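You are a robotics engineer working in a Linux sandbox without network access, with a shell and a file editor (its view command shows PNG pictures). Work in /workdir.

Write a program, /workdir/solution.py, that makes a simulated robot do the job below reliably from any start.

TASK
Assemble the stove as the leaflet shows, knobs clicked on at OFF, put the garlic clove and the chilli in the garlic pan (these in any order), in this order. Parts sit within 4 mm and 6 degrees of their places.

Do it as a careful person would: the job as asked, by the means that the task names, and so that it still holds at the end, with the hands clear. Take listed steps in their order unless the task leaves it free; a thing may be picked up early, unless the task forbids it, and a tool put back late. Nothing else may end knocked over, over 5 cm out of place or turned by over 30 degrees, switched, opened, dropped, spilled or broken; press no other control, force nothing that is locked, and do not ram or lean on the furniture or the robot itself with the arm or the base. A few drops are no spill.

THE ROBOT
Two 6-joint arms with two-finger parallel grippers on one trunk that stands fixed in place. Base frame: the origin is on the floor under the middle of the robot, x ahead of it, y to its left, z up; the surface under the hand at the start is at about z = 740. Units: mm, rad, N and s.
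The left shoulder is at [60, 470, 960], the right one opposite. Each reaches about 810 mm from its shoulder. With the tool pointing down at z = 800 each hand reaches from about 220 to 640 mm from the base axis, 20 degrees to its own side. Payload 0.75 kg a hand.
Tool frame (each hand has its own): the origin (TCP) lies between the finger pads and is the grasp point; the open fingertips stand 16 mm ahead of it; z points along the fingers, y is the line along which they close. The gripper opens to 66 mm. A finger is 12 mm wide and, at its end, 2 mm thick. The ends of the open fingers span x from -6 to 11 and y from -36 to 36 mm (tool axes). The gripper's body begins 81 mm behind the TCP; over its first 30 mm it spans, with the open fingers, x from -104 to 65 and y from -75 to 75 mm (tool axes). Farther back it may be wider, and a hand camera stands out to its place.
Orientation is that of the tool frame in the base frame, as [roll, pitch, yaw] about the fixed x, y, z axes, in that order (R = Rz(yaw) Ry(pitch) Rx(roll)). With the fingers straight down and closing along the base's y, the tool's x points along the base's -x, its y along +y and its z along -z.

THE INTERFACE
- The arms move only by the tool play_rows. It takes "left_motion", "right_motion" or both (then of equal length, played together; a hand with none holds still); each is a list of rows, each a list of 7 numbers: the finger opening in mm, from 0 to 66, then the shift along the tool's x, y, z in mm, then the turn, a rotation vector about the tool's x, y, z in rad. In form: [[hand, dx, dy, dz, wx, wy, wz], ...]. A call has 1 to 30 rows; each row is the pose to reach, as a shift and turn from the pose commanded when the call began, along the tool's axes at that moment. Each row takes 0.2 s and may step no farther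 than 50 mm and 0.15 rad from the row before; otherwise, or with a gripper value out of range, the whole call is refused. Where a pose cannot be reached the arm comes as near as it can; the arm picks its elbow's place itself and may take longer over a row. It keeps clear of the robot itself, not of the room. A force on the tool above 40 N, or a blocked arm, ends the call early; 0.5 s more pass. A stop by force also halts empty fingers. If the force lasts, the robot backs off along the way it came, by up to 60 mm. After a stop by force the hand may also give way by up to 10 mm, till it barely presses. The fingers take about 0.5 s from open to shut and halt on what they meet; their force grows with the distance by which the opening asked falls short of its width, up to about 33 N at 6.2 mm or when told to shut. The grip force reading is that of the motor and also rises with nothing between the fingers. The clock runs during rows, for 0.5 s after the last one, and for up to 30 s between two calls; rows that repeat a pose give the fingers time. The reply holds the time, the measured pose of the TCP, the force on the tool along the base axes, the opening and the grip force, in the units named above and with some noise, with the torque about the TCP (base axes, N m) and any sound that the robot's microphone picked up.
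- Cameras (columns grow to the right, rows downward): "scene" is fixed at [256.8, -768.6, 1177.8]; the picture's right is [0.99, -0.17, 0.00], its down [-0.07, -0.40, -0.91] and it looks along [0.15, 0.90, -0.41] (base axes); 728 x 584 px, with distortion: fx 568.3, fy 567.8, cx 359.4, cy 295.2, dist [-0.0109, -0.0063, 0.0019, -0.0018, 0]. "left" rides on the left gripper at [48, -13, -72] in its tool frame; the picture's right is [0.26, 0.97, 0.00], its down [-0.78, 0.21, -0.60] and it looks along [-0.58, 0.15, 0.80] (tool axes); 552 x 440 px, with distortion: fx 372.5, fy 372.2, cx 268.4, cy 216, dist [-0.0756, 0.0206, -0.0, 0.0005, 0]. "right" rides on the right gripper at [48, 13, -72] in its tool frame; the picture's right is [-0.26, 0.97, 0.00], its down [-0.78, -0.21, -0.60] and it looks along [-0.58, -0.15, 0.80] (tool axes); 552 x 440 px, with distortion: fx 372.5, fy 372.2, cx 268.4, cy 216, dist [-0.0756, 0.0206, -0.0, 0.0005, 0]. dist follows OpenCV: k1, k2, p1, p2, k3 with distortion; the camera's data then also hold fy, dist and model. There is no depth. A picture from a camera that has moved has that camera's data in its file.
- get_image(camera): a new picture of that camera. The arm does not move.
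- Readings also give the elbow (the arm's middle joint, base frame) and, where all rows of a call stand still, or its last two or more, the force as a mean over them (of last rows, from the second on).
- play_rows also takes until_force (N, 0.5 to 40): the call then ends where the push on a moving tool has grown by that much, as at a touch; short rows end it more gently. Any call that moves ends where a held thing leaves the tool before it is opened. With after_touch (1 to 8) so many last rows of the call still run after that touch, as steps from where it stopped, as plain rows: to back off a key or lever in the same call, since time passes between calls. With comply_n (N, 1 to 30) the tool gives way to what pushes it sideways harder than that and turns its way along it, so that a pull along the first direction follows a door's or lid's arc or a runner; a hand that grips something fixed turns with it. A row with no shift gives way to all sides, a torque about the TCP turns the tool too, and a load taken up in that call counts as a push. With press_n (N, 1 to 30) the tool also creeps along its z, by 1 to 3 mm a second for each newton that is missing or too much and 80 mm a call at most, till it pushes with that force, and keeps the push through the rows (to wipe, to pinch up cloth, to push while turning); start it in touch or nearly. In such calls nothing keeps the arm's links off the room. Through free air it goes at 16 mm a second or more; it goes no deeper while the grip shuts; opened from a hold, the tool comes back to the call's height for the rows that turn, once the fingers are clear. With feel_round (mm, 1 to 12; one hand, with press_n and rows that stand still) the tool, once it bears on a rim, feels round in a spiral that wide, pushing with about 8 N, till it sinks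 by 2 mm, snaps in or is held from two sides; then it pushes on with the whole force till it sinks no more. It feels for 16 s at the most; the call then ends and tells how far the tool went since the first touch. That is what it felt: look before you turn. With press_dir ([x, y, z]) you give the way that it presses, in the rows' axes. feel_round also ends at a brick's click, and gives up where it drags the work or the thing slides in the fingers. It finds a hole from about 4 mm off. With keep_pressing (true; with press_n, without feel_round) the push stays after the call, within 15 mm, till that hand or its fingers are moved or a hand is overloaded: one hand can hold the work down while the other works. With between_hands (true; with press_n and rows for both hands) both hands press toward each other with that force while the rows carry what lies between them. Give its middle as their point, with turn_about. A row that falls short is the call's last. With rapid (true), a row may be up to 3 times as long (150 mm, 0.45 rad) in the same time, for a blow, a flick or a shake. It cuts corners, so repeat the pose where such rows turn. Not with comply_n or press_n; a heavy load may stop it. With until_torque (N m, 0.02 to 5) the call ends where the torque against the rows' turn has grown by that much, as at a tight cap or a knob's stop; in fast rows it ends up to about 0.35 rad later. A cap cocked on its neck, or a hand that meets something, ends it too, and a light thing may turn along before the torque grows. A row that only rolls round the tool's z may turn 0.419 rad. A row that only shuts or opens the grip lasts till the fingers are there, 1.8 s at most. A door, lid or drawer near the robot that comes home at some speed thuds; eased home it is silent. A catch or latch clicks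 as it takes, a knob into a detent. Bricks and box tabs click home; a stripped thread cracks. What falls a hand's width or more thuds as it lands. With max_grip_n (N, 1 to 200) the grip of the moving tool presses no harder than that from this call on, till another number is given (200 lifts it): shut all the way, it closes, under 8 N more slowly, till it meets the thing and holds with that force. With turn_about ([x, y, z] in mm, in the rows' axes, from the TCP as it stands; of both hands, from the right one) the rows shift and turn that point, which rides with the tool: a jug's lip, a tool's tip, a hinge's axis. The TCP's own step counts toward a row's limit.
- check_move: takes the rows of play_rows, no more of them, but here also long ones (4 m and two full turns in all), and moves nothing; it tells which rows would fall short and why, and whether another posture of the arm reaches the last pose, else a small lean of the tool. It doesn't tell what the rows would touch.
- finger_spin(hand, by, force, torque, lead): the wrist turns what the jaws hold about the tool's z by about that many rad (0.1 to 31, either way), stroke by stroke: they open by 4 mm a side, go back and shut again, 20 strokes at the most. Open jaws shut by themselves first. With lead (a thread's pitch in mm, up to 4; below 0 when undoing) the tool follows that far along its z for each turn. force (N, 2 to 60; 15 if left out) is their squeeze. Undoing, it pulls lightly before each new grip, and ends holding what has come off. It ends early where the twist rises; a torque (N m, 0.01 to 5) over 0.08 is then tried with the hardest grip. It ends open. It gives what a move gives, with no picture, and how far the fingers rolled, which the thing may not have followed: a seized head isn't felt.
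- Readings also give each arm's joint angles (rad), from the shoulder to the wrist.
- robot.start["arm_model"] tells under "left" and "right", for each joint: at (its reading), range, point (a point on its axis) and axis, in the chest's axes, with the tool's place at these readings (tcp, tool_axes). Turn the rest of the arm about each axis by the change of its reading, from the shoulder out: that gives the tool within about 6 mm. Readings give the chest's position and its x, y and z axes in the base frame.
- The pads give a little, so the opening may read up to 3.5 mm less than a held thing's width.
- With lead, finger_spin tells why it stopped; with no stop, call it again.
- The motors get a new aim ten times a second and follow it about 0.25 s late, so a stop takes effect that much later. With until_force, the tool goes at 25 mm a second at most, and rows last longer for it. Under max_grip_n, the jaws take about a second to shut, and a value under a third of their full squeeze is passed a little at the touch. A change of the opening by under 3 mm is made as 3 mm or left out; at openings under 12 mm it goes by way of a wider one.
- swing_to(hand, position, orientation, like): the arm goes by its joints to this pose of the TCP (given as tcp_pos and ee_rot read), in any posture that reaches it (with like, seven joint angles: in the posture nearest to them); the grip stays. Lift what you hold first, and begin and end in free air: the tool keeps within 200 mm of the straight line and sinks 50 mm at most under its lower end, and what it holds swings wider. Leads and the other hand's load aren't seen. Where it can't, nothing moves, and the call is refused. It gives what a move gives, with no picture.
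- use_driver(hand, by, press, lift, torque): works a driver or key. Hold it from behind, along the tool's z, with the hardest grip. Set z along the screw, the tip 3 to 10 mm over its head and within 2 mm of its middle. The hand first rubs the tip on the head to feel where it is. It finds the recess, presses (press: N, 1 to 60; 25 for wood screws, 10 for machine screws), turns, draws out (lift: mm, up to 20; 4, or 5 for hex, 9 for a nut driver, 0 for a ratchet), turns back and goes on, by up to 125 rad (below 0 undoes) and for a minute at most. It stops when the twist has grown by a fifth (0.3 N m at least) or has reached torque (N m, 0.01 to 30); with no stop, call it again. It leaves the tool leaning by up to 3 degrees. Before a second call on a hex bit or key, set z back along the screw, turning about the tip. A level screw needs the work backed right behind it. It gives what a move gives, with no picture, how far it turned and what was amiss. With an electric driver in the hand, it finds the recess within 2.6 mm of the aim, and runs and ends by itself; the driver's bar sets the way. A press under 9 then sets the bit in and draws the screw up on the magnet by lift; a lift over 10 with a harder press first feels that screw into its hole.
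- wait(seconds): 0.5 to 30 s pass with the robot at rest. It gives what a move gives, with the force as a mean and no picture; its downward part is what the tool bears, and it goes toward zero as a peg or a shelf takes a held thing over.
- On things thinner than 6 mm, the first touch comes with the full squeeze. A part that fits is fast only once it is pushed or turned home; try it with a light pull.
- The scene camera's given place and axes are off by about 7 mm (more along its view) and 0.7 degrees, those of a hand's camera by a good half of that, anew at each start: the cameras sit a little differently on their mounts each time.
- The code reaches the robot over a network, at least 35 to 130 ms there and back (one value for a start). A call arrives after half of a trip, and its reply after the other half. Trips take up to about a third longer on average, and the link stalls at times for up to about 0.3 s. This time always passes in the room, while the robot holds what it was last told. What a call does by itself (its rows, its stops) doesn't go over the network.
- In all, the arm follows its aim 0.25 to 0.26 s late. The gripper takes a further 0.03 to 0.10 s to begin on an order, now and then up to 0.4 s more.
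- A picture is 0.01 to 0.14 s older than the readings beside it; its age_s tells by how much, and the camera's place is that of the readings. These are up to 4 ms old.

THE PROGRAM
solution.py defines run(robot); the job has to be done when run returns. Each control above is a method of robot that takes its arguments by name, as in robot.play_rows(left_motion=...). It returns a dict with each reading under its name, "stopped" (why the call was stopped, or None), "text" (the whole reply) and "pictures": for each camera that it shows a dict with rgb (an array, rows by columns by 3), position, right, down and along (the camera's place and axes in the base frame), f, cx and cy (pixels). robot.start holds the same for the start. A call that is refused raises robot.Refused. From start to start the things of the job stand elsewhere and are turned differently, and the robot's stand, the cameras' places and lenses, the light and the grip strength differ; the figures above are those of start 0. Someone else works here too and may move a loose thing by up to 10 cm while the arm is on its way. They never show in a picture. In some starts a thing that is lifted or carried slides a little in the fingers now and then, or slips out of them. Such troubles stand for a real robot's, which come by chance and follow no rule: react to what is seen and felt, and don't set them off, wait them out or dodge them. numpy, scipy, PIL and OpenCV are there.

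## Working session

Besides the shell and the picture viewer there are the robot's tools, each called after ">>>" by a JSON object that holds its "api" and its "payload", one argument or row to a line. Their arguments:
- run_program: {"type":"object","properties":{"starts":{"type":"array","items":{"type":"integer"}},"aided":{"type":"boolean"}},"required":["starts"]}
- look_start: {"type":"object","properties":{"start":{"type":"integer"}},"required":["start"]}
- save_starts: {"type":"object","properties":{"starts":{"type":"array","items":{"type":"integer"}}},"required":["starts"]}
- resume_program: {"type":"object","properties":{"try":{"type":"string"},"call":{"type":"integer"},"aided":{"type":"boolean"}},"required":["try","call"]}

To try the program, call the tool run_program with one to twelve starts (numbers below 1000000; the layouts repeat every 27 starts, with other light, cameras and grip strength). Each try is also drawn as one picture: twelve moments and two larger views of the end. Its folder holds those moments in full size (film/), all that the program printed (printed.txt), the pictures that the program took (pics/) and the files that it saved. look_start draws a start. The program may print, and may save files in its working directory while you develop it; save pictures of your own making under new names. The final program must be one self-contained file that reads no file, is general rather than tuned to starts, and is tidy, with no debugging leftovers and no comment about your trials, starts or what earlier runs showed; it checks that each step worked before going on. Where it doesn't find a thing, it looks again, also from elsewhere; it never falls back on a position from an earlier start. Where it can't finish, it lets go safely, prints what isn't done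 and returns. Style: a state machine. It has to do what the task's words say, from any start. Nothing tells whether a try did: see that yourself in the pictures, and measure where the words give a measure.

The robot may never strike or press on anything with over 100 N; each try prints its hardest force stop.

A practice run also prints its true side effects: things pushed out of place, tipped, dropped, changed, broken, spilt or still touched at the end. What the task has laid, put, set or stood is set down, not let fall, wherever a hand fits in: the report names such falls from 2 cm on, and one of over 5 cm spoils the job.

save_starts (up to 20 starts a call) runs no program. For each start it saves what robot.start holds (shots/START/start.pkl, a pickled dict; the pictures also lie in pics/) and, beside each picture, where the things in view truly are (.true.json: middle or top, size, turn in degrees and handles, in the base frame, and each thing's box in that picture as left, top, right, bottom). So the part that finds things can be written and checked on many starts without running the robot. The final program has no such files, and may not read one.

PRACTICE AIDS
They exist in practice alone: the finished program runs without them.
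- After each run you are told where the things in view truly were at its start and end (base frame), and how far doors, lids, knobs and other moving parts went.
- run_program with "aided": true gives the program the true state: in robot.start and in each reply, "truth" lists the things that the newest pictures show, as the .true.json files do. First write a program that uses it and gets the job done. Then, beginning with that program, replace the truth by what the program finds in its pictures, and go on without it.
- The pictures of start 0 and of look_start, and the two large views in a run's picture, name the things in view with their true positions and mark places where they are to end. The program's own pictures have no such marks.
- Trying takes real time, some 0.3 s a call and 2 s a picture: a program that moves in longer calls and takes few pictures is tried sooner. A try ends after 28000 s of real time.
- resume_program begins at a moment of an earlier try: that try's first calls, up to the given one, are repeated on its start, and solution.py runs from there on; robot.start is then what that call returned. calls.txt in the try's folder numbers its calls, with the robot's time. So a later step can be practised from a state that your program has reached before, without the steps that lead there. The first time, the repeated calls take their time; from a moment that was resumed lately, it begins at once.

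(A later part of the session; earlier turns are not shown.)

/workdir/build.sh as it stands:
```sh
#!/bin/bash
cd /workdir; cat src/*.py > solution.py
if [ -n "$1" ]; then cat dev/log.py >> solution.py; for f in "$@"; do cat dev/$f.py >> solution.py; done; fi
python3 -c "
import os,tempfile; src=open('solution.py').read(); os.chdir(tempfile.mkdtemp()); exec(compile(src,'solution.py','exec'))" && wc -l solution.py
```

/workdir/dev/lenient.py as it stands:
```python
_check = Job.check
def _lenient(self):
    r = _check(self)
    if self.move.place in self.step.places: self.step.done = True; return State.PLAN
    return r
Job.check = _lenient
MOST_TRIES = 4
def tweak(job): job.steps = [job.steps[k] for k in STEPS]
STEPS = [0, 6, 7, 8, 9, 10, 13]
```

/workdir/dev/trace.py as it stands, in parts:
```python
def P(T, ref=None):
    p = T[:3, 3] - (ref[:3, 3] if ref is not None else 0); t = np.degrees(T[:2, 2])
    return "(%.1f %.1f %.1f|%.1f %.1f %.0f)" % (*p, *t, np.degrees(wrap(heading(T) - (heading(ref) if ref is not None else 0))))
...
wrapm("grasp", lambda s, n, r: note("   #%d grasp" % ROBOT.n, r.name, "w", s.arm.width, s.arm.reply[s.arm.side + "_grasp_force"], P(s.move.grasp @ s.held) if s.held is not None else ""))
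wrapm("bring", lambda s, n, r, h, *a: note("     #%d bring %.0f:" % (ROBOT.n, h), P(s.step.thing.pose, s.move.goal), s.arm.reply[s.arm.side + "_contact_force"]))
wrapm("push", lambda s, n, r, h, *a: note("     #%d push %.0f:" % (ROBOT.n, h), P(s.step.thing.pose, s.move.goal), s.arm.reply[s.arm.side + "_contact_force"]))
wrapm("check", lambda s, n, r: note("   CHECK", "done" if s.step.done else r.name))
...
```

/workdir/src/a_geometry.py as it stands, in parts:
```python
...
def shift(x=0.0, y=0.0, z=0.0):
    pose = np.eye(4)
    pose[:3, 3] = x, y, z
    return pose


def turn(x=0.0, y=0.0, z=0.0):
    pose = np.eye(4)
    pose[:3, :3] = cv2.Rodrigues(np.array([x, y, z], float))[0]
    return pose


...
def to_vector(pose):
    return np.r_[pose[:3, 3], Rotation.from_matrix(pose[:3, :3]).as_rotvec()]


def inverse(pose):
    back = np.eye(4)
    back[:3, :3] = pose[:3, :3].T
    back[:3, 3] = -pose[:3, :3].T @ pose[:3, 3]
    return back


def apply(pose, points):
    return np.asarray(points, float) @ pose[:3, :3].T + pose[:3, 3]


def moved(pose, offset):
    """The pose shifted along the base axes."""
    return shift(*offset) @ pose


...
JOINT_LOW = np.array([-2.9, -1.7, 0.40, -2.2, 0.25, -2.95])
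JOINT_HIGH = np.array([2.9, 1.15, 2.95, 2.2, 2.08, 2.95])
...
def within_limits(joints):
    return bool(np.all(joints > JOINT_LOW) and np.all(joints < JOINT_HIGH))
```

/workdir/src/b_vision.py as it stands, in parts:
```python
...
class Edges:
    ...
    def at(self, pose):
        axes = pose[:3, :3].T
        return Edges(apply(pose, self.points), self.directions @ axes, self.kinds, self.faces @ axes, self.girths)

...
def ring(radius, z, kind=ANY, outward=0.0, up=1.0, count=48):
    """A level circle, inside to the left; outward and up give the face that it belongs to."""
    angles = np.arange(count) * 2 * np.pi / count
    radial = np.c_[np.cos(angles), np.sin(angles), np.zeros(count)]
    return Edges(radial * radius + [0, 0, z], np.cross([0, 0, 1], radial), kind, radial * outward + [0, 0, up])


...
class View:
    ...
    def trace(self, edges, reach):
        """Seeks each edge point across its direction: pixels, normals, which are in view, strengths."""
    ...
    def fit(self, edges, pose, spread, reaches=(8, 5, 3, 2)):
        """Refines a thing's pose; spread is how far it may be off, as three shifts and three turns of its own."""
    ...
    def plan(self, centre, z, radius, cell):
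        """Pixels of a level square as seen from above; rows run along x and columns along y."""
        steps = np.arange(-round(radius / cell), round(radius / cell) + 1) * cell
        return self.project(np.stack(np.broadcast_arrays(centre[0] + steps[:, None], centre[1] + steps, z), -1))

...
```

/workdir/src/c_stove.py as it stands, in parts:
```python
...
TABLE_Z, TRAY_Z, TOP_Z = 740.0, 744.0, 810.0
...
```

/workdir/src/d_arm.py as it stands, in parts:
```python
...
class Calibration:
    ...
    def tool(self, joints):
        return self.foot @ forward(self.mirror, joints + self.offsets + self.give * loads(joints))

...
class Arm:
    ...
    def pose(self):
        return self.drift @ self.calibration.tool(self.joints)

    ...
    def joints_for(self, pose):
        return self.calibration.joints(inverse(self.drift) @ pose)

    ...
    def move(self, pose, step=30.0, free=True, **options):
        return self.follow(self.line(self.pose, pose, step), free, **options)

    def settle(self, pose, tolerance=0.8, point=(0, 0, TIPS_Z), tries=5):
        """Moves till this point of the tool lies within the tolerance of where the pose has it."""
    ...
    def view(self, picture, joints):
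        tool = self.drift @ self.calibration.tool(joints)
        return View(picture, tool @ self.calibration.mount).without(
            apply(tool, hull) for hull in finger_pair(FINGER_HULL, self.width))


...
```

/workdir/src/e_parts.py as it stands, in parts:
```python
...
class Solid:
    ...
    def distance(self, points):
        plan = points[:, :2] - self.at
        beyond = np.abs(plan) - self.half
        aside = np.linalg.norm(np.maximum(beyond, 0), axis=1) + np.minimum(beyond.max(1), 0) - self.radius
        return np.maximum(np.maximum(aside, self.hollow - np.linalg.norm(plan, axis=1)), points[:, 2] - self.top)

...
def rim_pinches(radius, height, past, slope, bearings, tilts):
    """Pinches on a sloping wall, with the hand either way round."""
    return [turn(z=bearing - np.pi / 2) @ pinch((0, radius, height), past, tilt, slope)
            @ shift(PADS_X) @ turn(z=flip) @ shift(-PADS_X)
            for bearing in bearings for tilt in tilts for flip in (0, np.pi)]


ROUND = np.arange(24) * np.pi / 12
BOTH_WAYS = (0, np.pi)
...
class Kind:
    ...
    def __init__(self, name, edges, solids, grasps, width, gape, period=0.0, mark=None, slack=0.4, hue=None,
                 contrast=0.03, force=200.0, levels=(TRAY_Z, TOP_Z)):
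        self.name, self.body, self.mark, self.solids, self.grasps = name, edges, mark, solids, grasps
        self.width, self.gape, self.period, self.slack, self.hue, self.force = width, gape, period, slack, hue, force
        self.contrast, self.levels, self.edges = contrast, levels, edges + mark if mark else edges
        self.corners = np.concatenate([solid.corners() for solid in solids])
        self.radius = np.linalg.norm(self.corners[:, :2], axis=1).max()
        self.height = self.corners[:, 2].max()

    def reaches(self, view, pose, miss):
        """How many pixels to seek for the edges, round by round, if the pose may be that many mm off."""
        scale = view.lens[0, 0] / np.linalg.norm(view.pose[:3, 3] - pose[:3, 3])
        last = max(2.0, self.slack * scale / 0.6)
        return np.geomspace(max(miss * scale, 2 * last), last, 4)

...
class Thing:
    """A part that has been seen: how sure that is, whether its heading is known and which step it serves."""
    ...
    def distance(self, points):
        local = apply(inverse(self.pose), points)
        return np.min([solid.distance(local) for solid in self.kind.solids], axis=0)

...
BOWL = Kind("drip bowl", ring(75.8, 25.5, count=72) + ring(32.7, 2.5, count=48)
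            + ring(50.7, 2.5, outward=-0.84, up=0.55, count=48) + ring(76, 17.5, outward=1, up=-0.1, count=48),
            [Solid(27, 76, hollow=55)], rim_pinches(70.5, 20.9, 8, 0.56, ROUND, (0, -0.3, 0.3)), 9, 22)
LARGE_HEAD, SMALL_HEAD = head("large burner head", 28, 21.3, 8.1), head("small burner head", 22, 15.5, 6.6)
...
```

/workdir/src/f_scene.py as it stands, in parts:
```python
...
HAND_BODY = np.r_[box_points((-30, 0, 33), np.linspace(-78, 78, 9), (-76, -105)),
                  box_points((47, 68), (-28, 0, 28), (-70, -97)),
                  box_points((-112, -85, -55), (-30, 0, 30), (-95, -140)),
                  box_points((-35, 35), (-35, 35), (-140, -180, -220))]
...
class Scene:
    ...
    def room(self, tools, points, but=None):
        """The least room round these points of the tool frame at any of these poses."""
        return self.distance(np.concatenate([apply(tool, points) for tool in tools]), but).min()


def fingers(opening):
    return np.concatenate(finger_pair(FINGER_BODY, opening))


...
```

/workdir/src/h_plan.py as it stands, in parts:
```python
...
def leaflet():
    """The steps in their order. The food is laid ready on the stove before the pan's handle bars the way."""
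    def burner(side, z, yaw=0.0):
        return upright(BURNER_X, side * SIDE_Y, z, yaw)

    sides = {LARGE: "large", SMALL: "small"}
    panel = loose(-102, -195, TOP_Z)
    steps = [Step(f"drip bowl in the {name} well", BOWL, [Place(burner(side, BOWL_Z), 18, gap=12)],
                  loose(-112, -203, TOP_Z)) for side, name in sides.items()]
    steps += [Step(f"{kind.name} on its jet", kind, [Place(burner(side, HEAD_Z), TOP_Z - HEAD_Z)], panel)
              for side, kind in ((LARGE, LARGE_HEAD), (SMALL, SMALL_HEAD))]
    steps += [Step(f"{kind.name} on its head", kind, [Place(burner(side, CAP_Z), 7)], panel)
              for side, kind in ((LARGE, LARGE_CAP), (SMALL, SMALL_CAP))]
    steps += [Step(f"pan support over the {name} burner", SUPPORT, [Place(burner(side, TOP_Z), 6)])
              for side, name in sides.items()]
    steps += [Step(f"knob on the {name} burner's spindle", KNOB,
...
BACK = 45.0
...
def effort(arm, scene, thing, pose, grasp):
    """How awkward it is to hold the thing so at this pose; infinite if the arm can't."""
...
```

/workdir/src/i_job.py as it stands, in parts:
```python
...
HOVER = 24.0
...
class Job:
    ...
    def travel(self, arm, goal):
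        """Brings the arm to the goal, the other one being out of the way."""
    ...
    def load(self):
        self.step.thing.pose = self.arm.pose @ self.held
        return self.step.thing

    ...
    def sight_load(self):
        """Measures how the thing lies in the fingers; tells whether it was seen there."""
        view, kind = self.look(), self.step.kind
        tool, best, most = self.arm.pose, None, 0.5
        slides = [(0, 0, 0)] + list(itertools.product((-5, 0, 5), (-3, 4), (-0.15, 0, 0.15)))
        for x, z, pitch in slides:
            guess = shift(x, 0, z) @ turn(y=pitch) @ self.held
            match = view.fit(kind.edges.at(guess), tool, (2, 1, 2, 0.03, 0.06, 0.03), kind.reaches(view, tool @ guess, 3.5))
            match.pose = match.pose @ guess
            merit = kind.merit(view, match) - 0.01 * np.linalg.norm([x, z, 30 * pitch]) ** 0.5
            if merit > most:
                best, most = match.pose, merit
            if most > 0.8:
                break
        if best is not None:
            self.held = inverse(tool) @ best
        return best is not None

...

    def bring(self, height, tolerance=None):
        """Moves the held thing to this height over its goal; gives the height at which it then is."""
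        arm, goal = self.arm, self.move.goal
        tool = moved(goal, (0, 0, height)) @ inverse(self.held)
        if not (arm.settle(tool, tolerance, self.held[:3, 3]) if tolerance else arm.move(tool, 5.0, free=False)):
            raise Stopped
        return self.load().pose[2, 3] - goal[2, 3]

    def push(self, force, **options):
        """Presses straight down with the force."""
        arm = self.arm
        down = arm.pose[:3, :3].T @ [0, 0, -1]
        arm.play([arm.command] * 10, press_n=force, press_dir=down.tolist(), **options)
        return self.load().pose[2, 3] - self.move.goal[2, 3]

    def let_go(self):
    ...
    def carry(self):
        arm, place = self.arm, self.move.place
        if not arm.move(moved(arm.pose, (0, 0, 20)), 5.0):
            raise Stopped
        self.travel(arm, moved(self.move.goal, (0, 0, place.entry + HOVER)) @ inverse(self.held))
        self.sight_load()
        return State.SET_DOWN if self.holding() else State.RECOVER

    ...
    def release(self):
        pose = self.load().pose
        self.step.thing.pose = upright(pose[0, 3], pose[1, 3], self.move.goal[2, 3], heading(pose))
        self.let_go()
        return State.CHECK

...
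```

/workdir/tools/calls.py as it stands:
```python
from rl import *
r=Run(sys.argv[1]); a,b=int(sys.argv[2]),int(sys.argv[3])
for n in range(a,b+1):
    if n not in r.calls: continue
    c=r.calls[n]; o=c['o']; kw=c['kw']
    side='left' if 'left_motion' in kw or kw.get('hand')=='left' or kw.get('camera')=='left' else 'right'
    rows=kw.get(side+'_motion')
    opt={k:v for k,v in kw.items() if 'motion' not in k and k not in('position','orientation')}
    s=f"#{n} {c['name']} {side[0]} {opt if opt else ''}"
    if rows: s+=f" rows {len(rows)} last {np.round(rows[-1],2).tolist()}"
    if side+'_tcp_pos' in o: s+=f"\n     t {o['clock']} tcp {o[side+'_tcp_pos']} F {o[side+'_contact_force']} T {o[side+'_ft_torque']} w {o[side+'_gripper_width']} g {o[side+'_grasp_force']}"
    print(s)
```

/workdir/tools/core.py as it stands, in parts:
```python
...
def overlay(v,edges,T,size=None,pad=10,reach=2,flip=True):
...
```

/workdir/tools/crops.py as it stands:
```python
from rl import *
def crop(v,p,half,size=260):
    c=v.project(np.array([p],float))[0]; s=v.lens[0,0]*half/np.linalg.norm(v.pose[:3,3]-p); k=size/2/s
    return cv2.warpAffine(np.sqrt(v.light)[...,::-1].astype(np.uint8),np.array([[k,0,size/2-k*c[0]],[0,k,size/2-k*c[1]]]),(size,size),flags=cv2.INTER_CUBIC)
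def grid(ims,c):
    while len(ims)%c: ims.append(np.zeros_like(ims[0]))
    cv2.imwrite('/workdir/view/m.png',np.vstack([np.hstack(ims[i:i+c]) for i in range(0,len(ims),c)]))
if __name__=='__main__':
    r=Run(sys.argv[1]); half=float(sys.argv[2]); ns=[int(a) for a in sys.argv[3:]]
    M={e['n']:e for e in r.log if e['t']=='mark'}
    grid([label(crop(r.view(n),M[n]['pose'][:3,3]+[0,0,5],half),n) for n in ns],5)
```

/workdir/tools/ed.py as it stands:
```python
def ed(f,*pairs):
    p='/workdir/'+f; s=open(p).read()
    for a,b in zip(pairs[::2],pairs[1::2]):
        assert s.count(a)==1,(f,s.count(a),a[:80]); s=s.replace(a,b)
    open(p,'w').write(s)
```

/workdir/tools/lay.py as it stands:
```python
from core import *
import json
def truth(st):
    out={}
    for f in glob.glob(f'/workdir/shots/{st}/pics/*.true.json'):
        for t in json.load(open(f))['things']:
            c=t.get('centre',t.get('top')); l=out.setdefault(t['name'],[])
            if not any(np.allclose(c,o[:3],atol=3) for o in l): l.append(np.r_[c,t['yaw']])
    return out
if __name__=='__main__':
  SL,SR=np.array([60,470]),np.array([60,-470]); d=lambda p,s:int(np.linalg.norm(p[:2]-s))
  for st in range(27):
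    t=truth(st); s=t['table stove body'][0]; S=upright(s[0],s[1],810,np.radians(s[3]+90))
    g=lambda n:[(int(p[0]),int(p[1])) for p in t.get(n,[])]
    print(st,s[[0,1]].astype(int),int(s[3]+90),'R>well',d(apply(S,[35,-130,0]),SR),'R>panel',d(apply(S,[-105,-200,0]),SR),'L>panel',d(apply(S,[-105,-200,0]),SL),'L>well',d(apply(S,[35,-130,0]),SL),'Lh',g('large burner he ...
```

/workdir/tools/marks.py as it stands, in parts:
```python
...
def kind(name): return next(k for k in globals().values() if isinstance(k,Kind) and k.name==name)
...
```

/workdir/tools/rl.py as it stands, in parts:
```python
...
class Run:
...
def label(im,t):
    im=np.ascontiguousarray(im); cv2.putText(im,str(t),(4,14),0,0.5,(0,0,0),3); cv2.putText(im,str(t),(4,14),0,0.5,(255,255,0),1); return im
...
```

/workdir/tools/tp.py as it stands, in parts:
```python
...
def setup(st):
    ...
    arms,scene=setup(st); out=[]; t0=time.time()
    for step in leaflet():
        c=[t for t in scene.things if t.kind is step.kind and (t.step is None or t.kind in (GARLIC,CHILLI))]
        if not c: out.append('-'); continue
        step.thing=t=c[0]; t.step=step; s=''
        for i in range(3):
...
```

>>> {"api": "run_program", "payload": {
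  "starts": [0,18],
  "aided": true
}}

```text
start 0: the program ran to its end; ended at 244 s after 104 calls; force stops 1, the hardest at 40 N; side effects: none; picture: runs/011_start0/film.png
truly, at the start (base frame, mm): table stove body middle [429.0, 287.0, 780.0], turned -89.0 degrees; drip bowl middle [627.0, -80.0, 757.0], turned -91.0 degrees; large burner head middle [330.0, -31.0, 766.0], turned -91.0 degrees; large burner cap middle [430.0, -194.0, 749.0], turned -91.0 degrees; pan support middle [605.0, 669.0, 761.0], turned -93.0 degrees; drip bowl middle [455.0, -78.0, 757.0], turned -91.0 degrees; small burner head middle [665.0, -200.0, 766.0], turned -91.0 degrees; small burner cap middle [329.0, -111.0, 749.0], turned -91.0 degrees; pan support middle [397.0, 679.0, 761.0], turned -93.0 degrees; stirring spoon middle [575.0, -262.0, 757.0], turned -91.0 degrees; garlic pan middle [717.0, 193.0, 770.0], turned -91.0 degrees; stove knob middle [328.0, -186.0, 756.0], turned -66.0 degrees; stove knob middle [327.0, -251.0, 756.0], turned -131.0 degrees; garlic clove middle [501.0, -198.0, 753.0], turned -21.0 degrees; pan top [717.0, 257.0, 744.0], turned -91.0 degrees; chilli middle [586.0, -198.0, 752.0], turned 4.0 degrees
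truly, at the end (base frame, mm): table stove body middle [429.0, 287.0, 780.0], turned -89.0 degrees; drip bowl middle [446.0, -63.0, 775.0], turned -145.0 degrees; large burner head middle [330.0, -31.0, 766.0], turned -91.0 degrees; large burner cap middle [430.0, -194.0, 749.0], turned -91.0 degrees; drip bowl middle [454.0, -82.0, 757.0], turned -91.0 degrees; small burner head middle [665.0, -200.0, 766.0], turned -91.0 degrees; small burner cap middle [329.0, -111.0, 749.0], turned -91.0 degrees; pan support middle [397.0, 679.0, 761.0], turned -93.0 degrees; stirring spoon middle [575.0, -262.0, 757.0], turned -91.0 degrees; garlic pan middle [717.0, 193.0, 770.0], turned -91.0 degrees; stove knob middle [328.0, -186.0, 756.0], turned -66.0 degrees; stove knob middle [327.0, -251.0, 756.0], turned -131.0 degrees; garlic clove middle [501.0, -198.0, 753.0], turned -21.0 degrees; pan top [717.0, 257.0, 744.0], turned -91.0 degrees; chilli middle [586.0, -198.0, 752.0], turned 4.0 degrees; dishcloth middle [414.0, -503.0, 753.0], its own corners [[555.0, -470.0, 741.0], [494.0, -615.0, 741.0], [298.0, -498.0, 741.0], [350.0, -342.0, 741.0]], 41% lying open
Not done: drip bowl in the large well; pan support over the large burner; pan support over the small burner; knob on the large burner's spindle; knob on the small burner's spindle; spoon in its rest; pan on the small burner

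start 18: the program ran to its end; ended at 317 s after 114 calls; force stops 0; side effects: none; picture: runs/011_start18/film.png
truly, at the start (base frame, mm): table stove body middle [373.0, 140.0, 780.0], turned -84.0 degrees; drip bowl middle [580.0, -225.0, 757.0], turned -90.0 degrees; large burner head middle [283.0, -180.0, 766.0], turned -90.0 degrees; large burner cap middle [385.0, -342.0, 749.0], turned -90.0 degrees; pan support middle [561.0, 532.0, 761.0], turned -93.0 degrees; drip bowl middle [408.0, -225.0, 757.0], turned -90.0 degrees; small burner head middle [620.0, -345.0, 766.0], turned -90.0 degrees; small burner cap middle [283.0, -260.0, 749.0], turned -90.0 degrees; pan support middle [353.0, 543.0, 761.0], turned -93.0 degrees; stirring spoon middle [531.0, -408.0, 757.0], turned -90.0 degrees; garlic pan middle [663.0, 57.0, 770.0], turned -92.0 degrees; stove knob middle [283.0, -335.0, 756.0], turned -65.0 degrees; stove knob middle [283.0, -400.0, 756.0], turned -130.0 degrees; garlic clove middle [456.0, -345.0, 753.0], turned -20.0 degrees; pan top [665.0, 121.0, 744.0], turned -92.0 degrees; chilli middle [541.0, -344.0, 752.0], turned 5.0 degrees
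truly, at the end (base frame, mm): table stove body middle [373.0, 140.0, 780.0], turned -84.0 degrees; drip bowl middle [414.0, -207.0, 775.0], turned -119.0 degrees; large burner head middle [283.0, -180.0, 766.0], turned -90.0 degrees; large burner cap middle [385.0, -342.0, 749.0], turned -90.0 degrees; pan support middle [561.0, 532.0, 761.0], turned -93.0 degrees; drip bowl middle [408.0, -227.0, 757.0], turned -90.0 degrees; small burner head middle [620.0, -345.0, 766.0], turned -90.0 degrees; small burner cap middle [283.0, -260.0, 749.0], turned -90.0 degrees; pan support middle [353.0, 543.0, 761.0], turned -93.0 degrees; stirring spoon middle [530.0, -408.0, 757.0], turned -90.0 degrees; garlic pan middle [663.0, 57.0, 770.0], turned -92.0 degrees; stove knob middle [283.0, -335.0, 756.0], turned -65.0 degrees; stove knob middle [283.0, -400.0, 756.0], turned -130.0 degrees; garlic clove middle [456.0, -345.0, 753.0], turned -20.0 degrees; pan top [665.0, 121.0, 744.0], turned -92.0 degrees; chilli middle [541.0, -344.0, 752.0], turned 5.0 degrees
Not done: drip bowl in the large well; pan support over the large burner; pan support over the small burner; knob on the large burner's spindle; knob on the small burner's spindle; spoon in its rest; pan on the small burner
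```

```bash
cd /workdir && cut -c1-260 runs/011_start0/out.txt | tail -n +3; cut -c1-200 runs/011_start18/out.txt | tail -n +4; cd tools; python3 calls.py 11_0 61 72
```

```text
SURVEY stove knob 0.80 (-108.6 -470.1 745.5|-0.1 0.4 22); drip bowl 0.97 (22.1 -362.5 744.7|-0.5 -0.2 -0); stove knob 0.92 (-108.4 -534.4 744.7|-0.2 -0.1 -42); drip bowl 0.99 (192.3 -369.0 744.7|-0.2 0.2 0); stirring spoon 0.99 (138.7 -550.6 753.1|-0.5 -0.0 -2
#58 t=138 PLAN drip bowl in the large well try 1 right cost 2.5 tilt 32 from (192.3 -369.0 744.7|-0.2 0.2 0) to (-112.0 -203.0 810.0|0.0 0.0 60)
   #61 track d[0. 0. 0.] 0.71 (191.4 -368.7 745.3|-0.2 -0.1 0) was (0.9 -0.3 -0.6|-0.2 0.2 -0) T(192 -370 757|-92)
   #67 grasp CARRY w 11.6 33.0 (-0.2 1.4 -1.3|0.4 -0.0 -0)
   #70 load d[0. 0. 0.] False slid (-0.2 1.4 -1.3|0.4 -0.0 -0) at (-108.7 -208.3 838.7|-0.1 0.3 60) T(-35 -271 811|-122) w 10.9
  #74 play_rows STOP ['stopped in row 3 (right hand): the force on the tool passed its limit at 40 N (the readings are from after the stop); the commanded pose is now the measured one']
#71 bring EXC Stopped()
#75 RECOVER CARRY (-108.7 -208.3 838.7|-0.1 0.3 60)
   #78 load d[0. 0. 0.] False slid (-0.2 1.4 -1.3|0.4 -0.0 -0) at (-110.2 -196.6 841.6|-0.7 -1.2 60) T(-32 -264 813|-142) w 10.1
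  #79 play_rows STOP ['stopped in row 3 (right hand): the held thing left the tool; the commanded pose is now the measured one']
#79 bring EXC Stopped()
#80 RECOVER SEEK (-106.8 -211.2 791.5|0.4 1.9 59)
#82 SEEK PLAN None
#92 t=210 PLAN drip bowl in the large well try 4 left cost 2.2 tilt 33 from (22.1 -362.5 744.7|-0.5 -0.2 -0) to (35.0 130.0 792.2|0.0 0.0 75)
   #94 track d[0. 0. 0.] NONE (22.1 -362.5 744.7|-0.5 -0.2 -0) T(19 -369 757|-92)
#95 SEEK PLAN None
#103 PLAN -> State.FINISH drip bowl in the large well
cpu 46
#58 t=137 PLAN drip bowl in the large well try 1 right cost 2.4 tilt 32 from (167.1 -383.3 745.0|0.1 0.2 -0) to (-112.0 -203.0 810.0|0.0 0.0 60)
   #61 track d[0. 0. 0.] 0.79 (166.1 -382.3 745.7|0.1 0.0 -0) was (1.0 -1.0 -0.7|0.1 0.2 -0) T(168 -385 757|-96)
   #66 grasp CARRY w 13.0 33.3 (-1.4 0.9 -0.2|-0.0 0.1 1)
   #69 load d[0. 0. 0.] False slid (-1.4 0.9 -0.2|-0.0 0.1 1) at (-111.3 -205.7 838.1|0.3 -0.1 60) T(-14 -265 813|-165) w 11.5
  #70 play_rows STOP ['stopped in row 3 (right hand): the held thing left the tool; the commanded pose is now the measured one']
#70 bring EXC Stopped()
#71 RECOVER SEEK (-114.1 -202.6 815.0|-0.0 0.2 60)
#73 SEEK PLAN None
#81 t=185 PLAN drip bowl in the large well try 3 right cost 2.4 tilt 32 from (-3.0 -367.6 744.5|-0.3 0.3 0) to (-112.0 -203.0 810.0|0.0 0.0 30)
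   #83 track d[0. 0. 0.] NONE (-3.0 -367.6 744.5|-0.3 0.3 0) T(-4 -369 757|-96)
#84 SEEK PLAN None
#92 PLAN -> State.SURVEY drip bowl in the large well
SURVEY stove knob 0.88 (-147.5 -526.1 745.4|0.2 0.3 -46); stirring spoon 0.97 (96.8 -559.6 755.5|-0.8 0.2 -6); pan support 0.88 (23.3 401.9 743.2|0.1 0.1 81); stove knob 0.88 (-138.9 -463.9 745.2|-0.1
#113 PLAN -> State.FINISH drip bowl in the large well
cpu 110
#61 get_image r {'camera': 'right'}
#62 play_rows r  rows 3 last [22.0, 0.33, -0.39, 19.91, -0.0, 0.0, -0.01]
     t 153.6 tcp [565.7, -145.1, 787.4] F [-5.2, -3.0, 1.1] T [-0.02, 0.08, -0.05] w 22.4 g 0.0
#63 play_rows r  rows 2 last [22.0, 0.57, 6.0, -5.32, -0.01, 0.0, -0.0]
     t 154.6 tcp [565.8, -142.4, 790.3] F [-4.6, -1.8, 0.0] T [0.03, -0.07, 0.0] w 22.4 g 0.0
#64 play_rows r  rows 2 last [22.0, -0.36, -7.3, 1.93, 0.01, 0.0, 0.01]
     t 155.6 tcp [565.4, -141.8, 789.2] F [2.7, 1.4, 0.4] T [0.01, -0.03, -0.01] w 22.4 g 0.1
#65 play_rows r  rows 6 last [22.0, -0.09, 1.8, 27.09, 0.0, -0.0, 0.0]
     t 157.5 tcp [574.7, -135.5, 769.3] F [-4.8, -3.5, 1.5] T [0.02, -0.02, 0.0] w 22.4 g 0.0
#66 play_rows r  rows 2 last [22.0, 0.75, 0.16, 0.09, -0.0, 0.0, -0.0]
     t 158.5 tcp [573.9, -134.6, 768.8] F [-5.4, -2.6, 0.8] T [0.0, 0.06, 0.01] w 22.4 g 0.0
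#67 play_rows r {'max_grip_n': 200.0} rows 4 last [0.0, -2.3, 0.91, -5.11, -0.01, -0.0, 0.0]
     t 159.9 tcp [575.2, -133.9, 770.1] F [3.0, 0.6, 0.6] T [0.22, -0.21, 0.02] w 11.6 g 33.0
#68 play_rows r  rows 6 last [0.0, -0.86, 13.63, -21.66, -0.01, -0.01, -0.0]
     t 161.8 tcp [575.1, -134.9, 789.2] F [5.7, 3.8, -3.5] T [0.09, -0.15, 0.01] w 10.4 g 32.7
#69 play_rows r  rows 22 last [0.0, 269.13, -17.62, -81.65, 0.01, 0.57, -0.9]
     t 166.8 tcp [345.7, 0.9, 864.5] F [-0.7, -4.1, 8.9] T [-0.5, -0.07, 0.0] w 10.9 g 33.1
#70 get_image r {'camera': 'right'}
#71 play_rows r  rows 3 last [0.0, 0.81, -7.11, 18.66, -0.0, 0.0, -0.0]
     t 168.8 tcp [336.9, 13.5, 861.5] F [-7.2, -10.7, 21.0] T [-0.57, -0.1, 0.03] w 12.7 g 32.7
#72 play_rows r  rows 3 last [0.0, -4.23, -9.67, 2.58, 0.01, -0.01, 0.01]
     t 170.0 tcp [336.3, 14.3, 861.3] F [-10.6, -12.8, 26.5] T [-0.64, -0.03, 0.11] w 12.7 g 32.9
```

```bash
cd /workdir/tools && cat > t19.py <<'E'
from mfit import *
ims=[]
for rn,ns in (('10_0',(68,100,126)),('11_0',(70,78)),('11_18',(69,))):
    r=Run(rn); M={e['n']:e for e in r.log if e['t']=='mark'}
    for n in ns:
        v=r.view(n); held=M[n]['held']; best=[]
        for a in np.arange(-.7,.71,.1):
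            for b in np.arange(-1.2,1.21,.15):
                g=shift(3,0,6)@turn(y=b)@turn(x=a)@shift(-3,0,-6)@held
                m=v.fit(BOWL.edges.at(inverse(shift(3,0,6))@g),v.tool@shift(3,0,6),(2,2,2,.06,.08,.05),(14,8,4,2)); m.pose=m.pose@inverse(shift(3,0,6))@g
                best.append((m.found*min(1,m.visible.sum()/50),a,b,m.pose))
        s,a,b,T=max(best,key=lambda x:x[0]); H=inverse(v.tool)@T; G=inverse(H)
        tip=apply(G,[3,0,14]); print(rn,n,round(s,2),'rot',np.degrees(to_vector(H@inverse(held))[3:]),'w',v.e['width'],'tip r,h',np.hypot(*tip[:2]).round(1),tip[2].round(1),'slope',np.degrees(np.arcsin(G[2,1])).round(1),'mid',apply(T,[0,0,13]))
        ims.append(label(overlay(v,BOWL.edges,T,flip=False),f'{rn} {n}'))
grid(ims,3)
E
python3 t19.py
```

```text
10_0 68 0.91 rot [ 9.65  0.11 -2.7 ] w 8.2 tip r,h 67.2 17.4 slope 53.1 mid [-116.26 -206.76  832.95]
10_0 100 0.93 rot [-9.53 -0.11  2.35] w 8.2 tip r,h 65.0 15.8 slope -52.9 mid [ 32.33 132.19 818.13]
10_0 126 0.46 rot [-11.92  -6.8   -1.77] w 8.9 tip r,h 71.1 14.3 slope 31.5 mid [  39.79 -130.48  845.8 ]
11_0 70 0.31 rot [ 42.23  21.33 -10.11] w 10.9 tip r,h 64.4 18.3 slope 75.4 mid [-128.19 -242.02  811.65]
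11_0 78 0.31 rot [-5.52 24.15  1.32] w 10.1 tip r,h 69.5 16.3 slope 26.7 mid [-126.53 -201.53  863.86]
11_18 69 0.31 rot [-11.05 -25.12  -3.71] w 11.5 tip r,h 67.2 14.0 slope 20.7 mid [ -99.67 -201.14  866.7 ]
```

View /workdir/view/m.png

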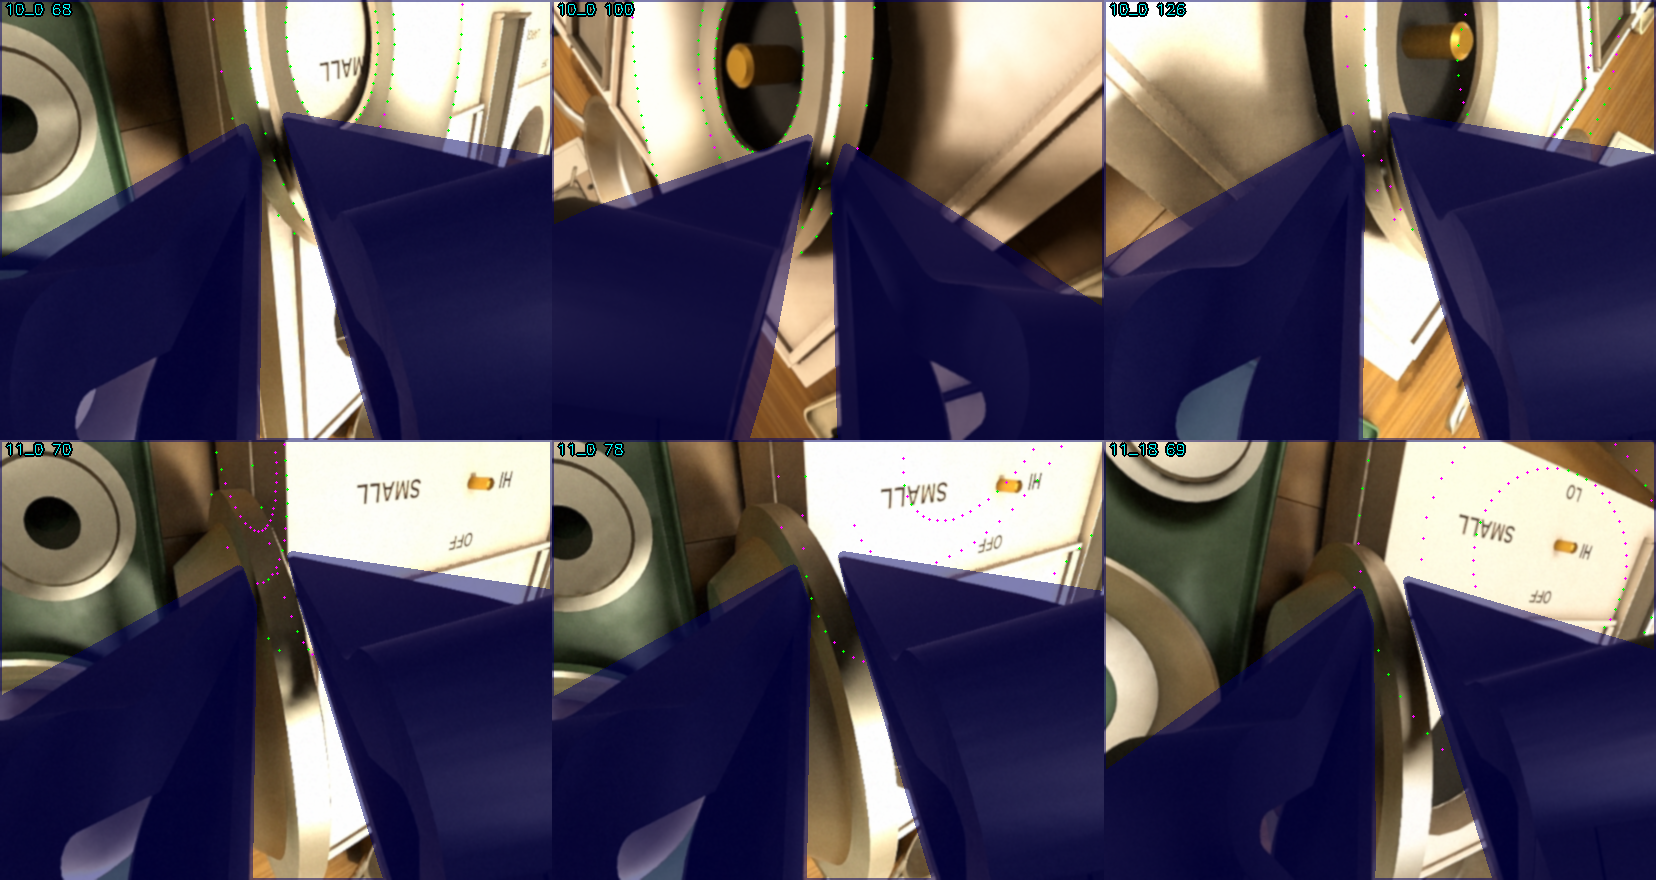

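```bash
cd /workdir/tools && python3 - <<'E'
from ed import ed
ed('src/e_parts.py',
"rim_pinches(70.5, 20.9, 8, 0.56, ROUND, (0, -0.3, 0.3)), 9, 22)","rim_pinches(73.2, 19.8, 10, 0.8, ROUND, (0, -0.3, 0.3)), 8, 18,\n            hang=0.925)",
"ring(50.7, 2.5, outward=-0.84, up=0.55, count=48)","ring(50.7, 2.5, outward=-0.7, up=0.7, count=48)",
"contrast=0.03, force=200.0, levels=(TRAY_Z, TOP_Z)):","contrast=0.03, force=200.0, levels=(TRAY_Z, TOP_Z), hang=None):",
"        self.contrast, self.levels, self.edges = contrast, levels, edges + mark if mark else edges","        self.contrast, self.levels, self.hang, self.edges = contrast, levels, hang, edges + mark if mark else edges",
'''ROUND = np.arange''','''def slope_of(held):
    """By how much a held thing is turned about the tool's x out of its upright pose."""
    return np.arctan2(held[1, 2], -held[2, 2])


def sloped(held, slope):
    """The held pose after the thing has rocked on the pads to this slope."""
    rocking = np.copysign(slope, slope_of(held)) - slope_of(held)
    return shift(z=5) @ turn(x=rocking) @ shift(z=-5) @ held


ROUND = np.arange''')
ed('src/h_plan.py',"18, gap=12)","18, gap=13)")
ed('src/i_job.py',
'''        arm, goal = self.arm, self.move.goal
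        tool = moved(goal, (0, 0, height)) @ inverse(self.held)
        if not (arm.settle(tool, tolerance, self.held[:3, 3]) if tolerance else arm.move(tool, 5.0, free=False)):
            raise Stopped
        return self.load().pose[2, 3] - goal[2, 3]
''','''        arm, tool = self.arm, self.over_goal(height)
        if not (arm.settle(tool, tolerance, self.held[:3, 3]) if tolerance else arm.move(tool, 5.0, free=False)):
            raise Stopped
        return self.height()
''',
'''    def bring(self''','''    def resting(self):
        """The held thing's pose in the tool frame once its place bears it; one that hangs is levelled by that."""
        if self.step.kind.hang:
            return sloped(self.held, slope_of(inverse(self.move.grasp)))
        return self.held

    def over_goal(self, height):
        return moved(self.move.goal, (0, 0, height)) @ inverse(self.resting())

    def height(self):
        return (self.arm.pose @ self.resting())[2, 3] - self.move.goal[2, 3]

    def bring(self''',
"        return self.load().pose[2, 3] - self.move.goal[2, 3]\n","        return self.height()\n",
'''        self.travel(arm, moved(self.move.goal, (0, 0, place.entry + HOVER)) @ inverse(self.held))
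''','''        if self.step.kind.hang:
            self.held = sloped(self.held, self.step.kind.hang)
        self.travel(arm, self.over_goal(place.entry + HOVER))
''',
"        pose = self.load().pose\n","        pose = self.arm.pose @ self.resting()\n",
'''            match = view.fit(kind.edges.at(guess), tool, (2, 1, 2, 0.03, 0.06, 0.03), kind.reaches(view, tool @ guess, 3.5))
''','''            spread = (2, 2, 2, 0.06, 0.06, 0.04) if kind.hang else (2, 1, 2, 0.012, 0.04, 0.015)
            match = view.fit(kind.edges.at(guess), tool, spread, kind.reaches(view, tool @ guess, 3.5))
''')
ed('dev/trace.py','P(s.step.thing.pose, s.move.goal), s.arm.reply[s.arm.side + "_contact_force"]))\nwrapm("push"','P(s.arm.pose @ s.resting(), s.move.goal), s.arm.reply[s.arm.side + "_contact_force"]))\nwrapm("push"',
'P(s.step.thing.pose, s.move.goal)','P(s.arm.pose @ s.resting(), s.move.goal)')
ed('tools/tp.py',"for step in leaflet():","for step in [leaflet()[k] for k in (eval(sys.argv[2]) if len(sys.argv)>2 else range(16))]:")
E
python3 - <<'E'
from core import *
g=BOWL.grasps[0]; h=inverse(g); print(slope_of(h), slope_of(sloped(h,.925)), (g@sloped(h,.925))[:3,3]); g=BOWL.grasps[1]; h=inverse(g); print(slope_of(h), slope_of(sloped(h,.925)), (g@sloped(h,.925))[:3,3])
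E
python3 tp.py "range(0,27,2)" "[0,1]" & python3 tp.py "range(1,27,2)" "[0,1]"; wait
```

```text
-0.8 -0.925 [ 2.95  0.   -8.89]
0.8 0.925 [ 2.95  0.   -8.89]
1 3s XXX XXX
0 5s XXX XXX
3 3s XXX XXX
2 4s XXX XXX
5 4s XXX XXX
4 3s XXX XXX
7 3s XXX XXX
6 3s XXX XXX
9 3s XXX XXX
8 3s XXX XXX
11 3s XXX XXX
13 2s XXX XXX
10 4s XXX XXX
15 3s XXX XXX
12 3s XXX XXX
17 3s XXX XXX
14 3s XXX XXX
19 3s XXX XXX
16 3s XXX XXX
21 2s XXX XXX
18 2s XXX XXX
20 2s XXX XXX
23 4s XXX XXX
22 3s XXX XXX
25 3s XXX XXX
24 4s XXX XXX
26 3s XXX XXX
```

```bash
cd /workdir/tools && sed -i 's/18, gap=13)/18, gap=14.5)/' ../src/h_plan.py && (python3 tp.py "range(0,27,2)" "[0,1]" & python3 tp.py "range(1,27,2)" "[0,1]"; wait) | sort -n | paste - - -
```

```text
0 1s XXX R2.8/45	1 1s XXX R2.7/45	2 1s XXX R2.7/45
3 1s XXX R2.8/45	4 1s XXX R2.8/45	5 1s XXX R2.9/45
6 1s XXX R2.7/45	7 1s XXX R2.9/45	8 1s XXX R2.8/45
9 1s XXX R2.9/45	10 1s XXX R2.9/45	11 1s XXX R2.8/45
12 1s XXX R2.8/45	13 1s XXX R2.7/45	14 1s XXX R2.8/45
15 1s XXX R2.8/45	16 1s XXX R2.8/45	17 1s XXX R2.9/45
18 1s XXX R2.7/45	19 1s XXX R2.9/45	20 1s XXX R2.7/45
21 1s XXX R2.7/45	22 1s XXX R2.8/45	23 1s XXX R3.3/45
24 1s XXX R2.8/45	25 1s XXX R2.7/45	26 1s XXX R2.9/45
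```

```bash
cd /workdir/tools && cat > t20.py <<'E'
from tp import *
def why(arm, scene, thing, pose, grasp):
    tool = pose @ grasp
    tools = [tool, tool @ shift(z=-BACK / 2), tool @ shift(z=-BACK)]
    postures = np.array([arm.joints_for(each) for each in (tool, tools[-1], moved(tool, (0, 0, 60)))])
    if not all(within_limits(j) for j in postures): return 'J%d'%(np.argmin(np.minimum(postures - JOINT_LOW, JOINT_HIGH - postures).min(0))+1)
    body = min(scene.room(tools, HAND_BODY, thing), Thing(thing.kind, pose).distance(apply(tool, HAND_BODY)).min()); tips = scene.room(tools, fingers(thing.kind.gape), thing)
    return 'B%.0f'%body if body<7 else 'T%.0f'%tips if tips<0 else '%.1f'%effort(arm, scene, thing, pose, grasp)
if __name__=='__main__':
    arms,scene=setup(0); step=leaflet()[0]; t=[t for t in scene.things if t.kind is BOWL][0]
    for a,p in ((0,step.depots[0].pose),(0,moved(step.places[0].pose,(0,0,14.5))),(1,t.pose),(1,step.depots[0].pose)):
        print(a)
        for k in range(6): print(' '.join('%4s'%why(arms[a],scene,t,p,g) for g in BOWL.grasps[k::6]))
E
python3 t20.py
```

```text
0
  J2  2.3  1.3  1.4  1.4  1.4  1.5  1.7   J4   J4  1.5  1.4  1.4  1.4  1.3  1.5   J3   J5   J5   J5   J5   J5   J5   J5
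  J2  2.0  1.4  1.6  1.6  1.7  1.7  1.9   J4   J4  1.3  1.2  1.2  1.2  1.2  1.3   J3   J5   J5   J5   J5   J5   J5   J5
 2.1  1.4  1.8  1.8  1.9  2.0   J4   J4   J4  1.9  1.8  1.6  1.6  1.5  1.6   J5   J5   J5   J5   J5   J5   J5   J2   J2
 2.0  1.5  2.0  2.0  2.0  2.1   J4   J4   J4  1.3  1.2  1.2  1.2  1.2  1.5   J5   J5   J5   J5   J5   J5   J5   J2   J2
  J5   J5   J3  1.5  1.5  1.8  1.8  1.9  1.9   J4   J4  1.5  1.4  1.4  1.4  1.4  1.5   J3   J2   J5   J5   J5   J5   J5
  J5   J5   J5  1.6  2.1  2.2  2.3  2.4  2.2   J4   J4  1.5  1.3  1.3  1.3  1.3  1.4   J3   J2   J5   J5   J5   J5   J5
0
  J5   J5   J5   J5  1.4  1.2  1.2  1.2  1.3  1.6  1.8   J4   J4  1.8  1.7  1.7  1.7  1.6  1.6  1.7   J5   J5   J5   J5
  J5   J5   J5  2.2  1.5  1.3  1.3  1.4  1.5  1.7  1.9   J4   J4  1.7  1.6  1.5  1.5  1.5  1.5  1.6   J5   J5   J5   J5
  J5   J5  1.9  1.4  1.3  1.3  1.3  1.4  1.7   J4   J4   J4  2.5  2.4  2.4  2.3  2.3  2.3  2.4   J5   J5   J5   J5   J5
  J5   J5  1.9  1.5  1.4  1.4  1.4  1.5  1.8   J4   J4   J4   B7   B7   B7   B7   B7   B7   B7   J5   J5   J5   J5   J5
  J5   J5   J5   J5   J5  1.5  1.3  1.3  1.2  1.5  1.7   B7   J4   J4   B7   B7   B7   B7   B7   B7   B7   B7   J5   J5
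  J5   J5   J5   J5   J5  1.6  1.5  1.5  1.5  1.7  1.9  2.5   J4   J4  2.8  2.2  2.2  2.1  2.1  2.2  2.2  2.9   J5   J5
1
  J6   J2   J2   J2   J2   J2   J2   J2   J5   J5   J2   J2   J2   J2   J2   J2   J2   J2  T-7  B-0   J5   J5   J6   J6
  J2   J2   J2   J2   J2   J2   J2   J2   J5   J5   J2   J2   J2   J2   J2   J2   J2   J6   J6   J6   J5   J5   B1   B1
  J2   J2   J2   J2   J2   J2   J5   J5   J5   J2   J2   J2   J2   J2   J2   J2   J2  B-3  B-1   J4   J6   J6   J6   J2
  J2   J2   J2   J2   J2   J2   J5   J5   J5   J2   J2   J2   J2   J2   J2   J2  B-7  B-0   J6   J4   B3   B5  B-4   J2
 B-3   J2   J2   J2   J2   J2   J2   J2   J2   J5   J5   J5   J2   J2   J2   J2   J2   J2   J2   B2  B-9   J5   J4   J6
 B-1   J2   J2   J2   J2   J2   J2   J2   J2   J5   J5   J5   J2   J2   J2   J2   J2   J2   J6   J6   J6   J5   J4   B4
1
  J2   J2   J5   J5   J5   J5   J5   J5   J2   J2   J2   J2  1.3  1.2  1.2  1.4   J5   J5   J6   J6   J6   J6   J2   J2
  J2   J2   J5   J5   J5   J5   J5   J5   J2   J2   J2   J3   J6   J6   J6   J6   J4   J5  1.3  1.2  1.2  1.5   J2   J2
  J5   J5   J5   J5   J5   J5   J2   J2   J2   J2   J2  1.3  1.3  1.3  1.9   J4   J6   J6   J6   J6   J6   J2   J2   J2
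  J5   J5   J5   J5   J5   J5   J2   J2   J2   J2   J2  1.5  1.6  1.6  2.1   J4  1.6  1.3  1.2  1.3  1.7   J2   J2   J2
  J2   J2   J2   J5   J5   J5   J5   J5   J5   J5   J2   J2   J2  1.3  1.2  1.2  1.3   J5   J4  1.8  1.6  1.5  1.6   J2
  J2   J2   J2   J5   J5   J5   J5   J5   J5   J5   J2   J2   J2   J6   J6   J6   J6   J5   J4  1.5  1.3  1.3  1.5   J2
```

```bash
cd /workdir/tools && sed -i 's/19.8, 10, 0.8, ROUND/19.8, 10, 0.77, ROUND/' ../src/e_parts.py && python3 - <<'E'
from ed import ed
ed('tools/tp.py',"step.thing=t=c[0];","step.thing=t=min(c,key=lambda t:getattr(plan(arms,scene,step,t),'cost',99)) if len(c)>1 else c[0];")
E
(python3 tp.py "range(0,27,2)" "[0,1]" & python3 tp.py "range(1,27,2)" "[0,1]"; wait) | sort -n | paste - - -; cd ..; sed -i 's/^STEPS = .*/STEPS = [0, 1, 6, 7, 8, 9, 10, 13]/' dev/lenient.py; ./build.sh trace lenient
```

```text
0 5s R3.1/44L2.4/44 R3.0/44	1 5s R3.1/44L2.4/44 R3.2/46	2 5s R3.1/44L2.3/44 R3.1/46
3 4s R3.1/44L2.4/44 R2.9/44	4 3s R3.1/44L2.5/44 R3.1/44	5 4s R3.1/44L2.4/44 R3.1/44
6 4s R3.1/44L2.4/44 R2.8/44	7 4s R3.0/44L2.4/44 R3.0/44	8 4s R3.1/44L2.4/44 R3.0/44
9 3s R3.1/44L2.4/44 R3.2/44	10 2s L3.1/44 R2.9/44	11 4s R3.1/44L2.4/44 R3.1/44
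12 4s R3.1/44L2.4/44 R3.0/46	13 4s R3.1/44L2.4/44 R2.8/44	14 4s R3.1/44L2.4/44 R3.1/44
15 4s R3.1/44L2.5/44 R2.8/44	16 4s R3.1/44L2.4/44 R3.1/46	17 4s R3.1/44L2.4/44 R2.9/44
18 5s R3.0/44L2.4/44 R2.8/44	19 4s R3.1/44L2.4/44 R3.0/44	20 4s R3.1/44L2.4/44 R2.9/44
21 4s R3.1/44L2.4/44 R2.8/44	22 4s R3.1/44L2.4/44 R2.9/44	23 3s L3.3/46 R3.2/44L2.5/44
24 5s R3.1/44L2.3/44 R3.0/44	25 5s R3.1/44L2.4/44 R2.9/44	26 4s R3.1/44L2.4/44 R2.9/44
1574 solution.py
```

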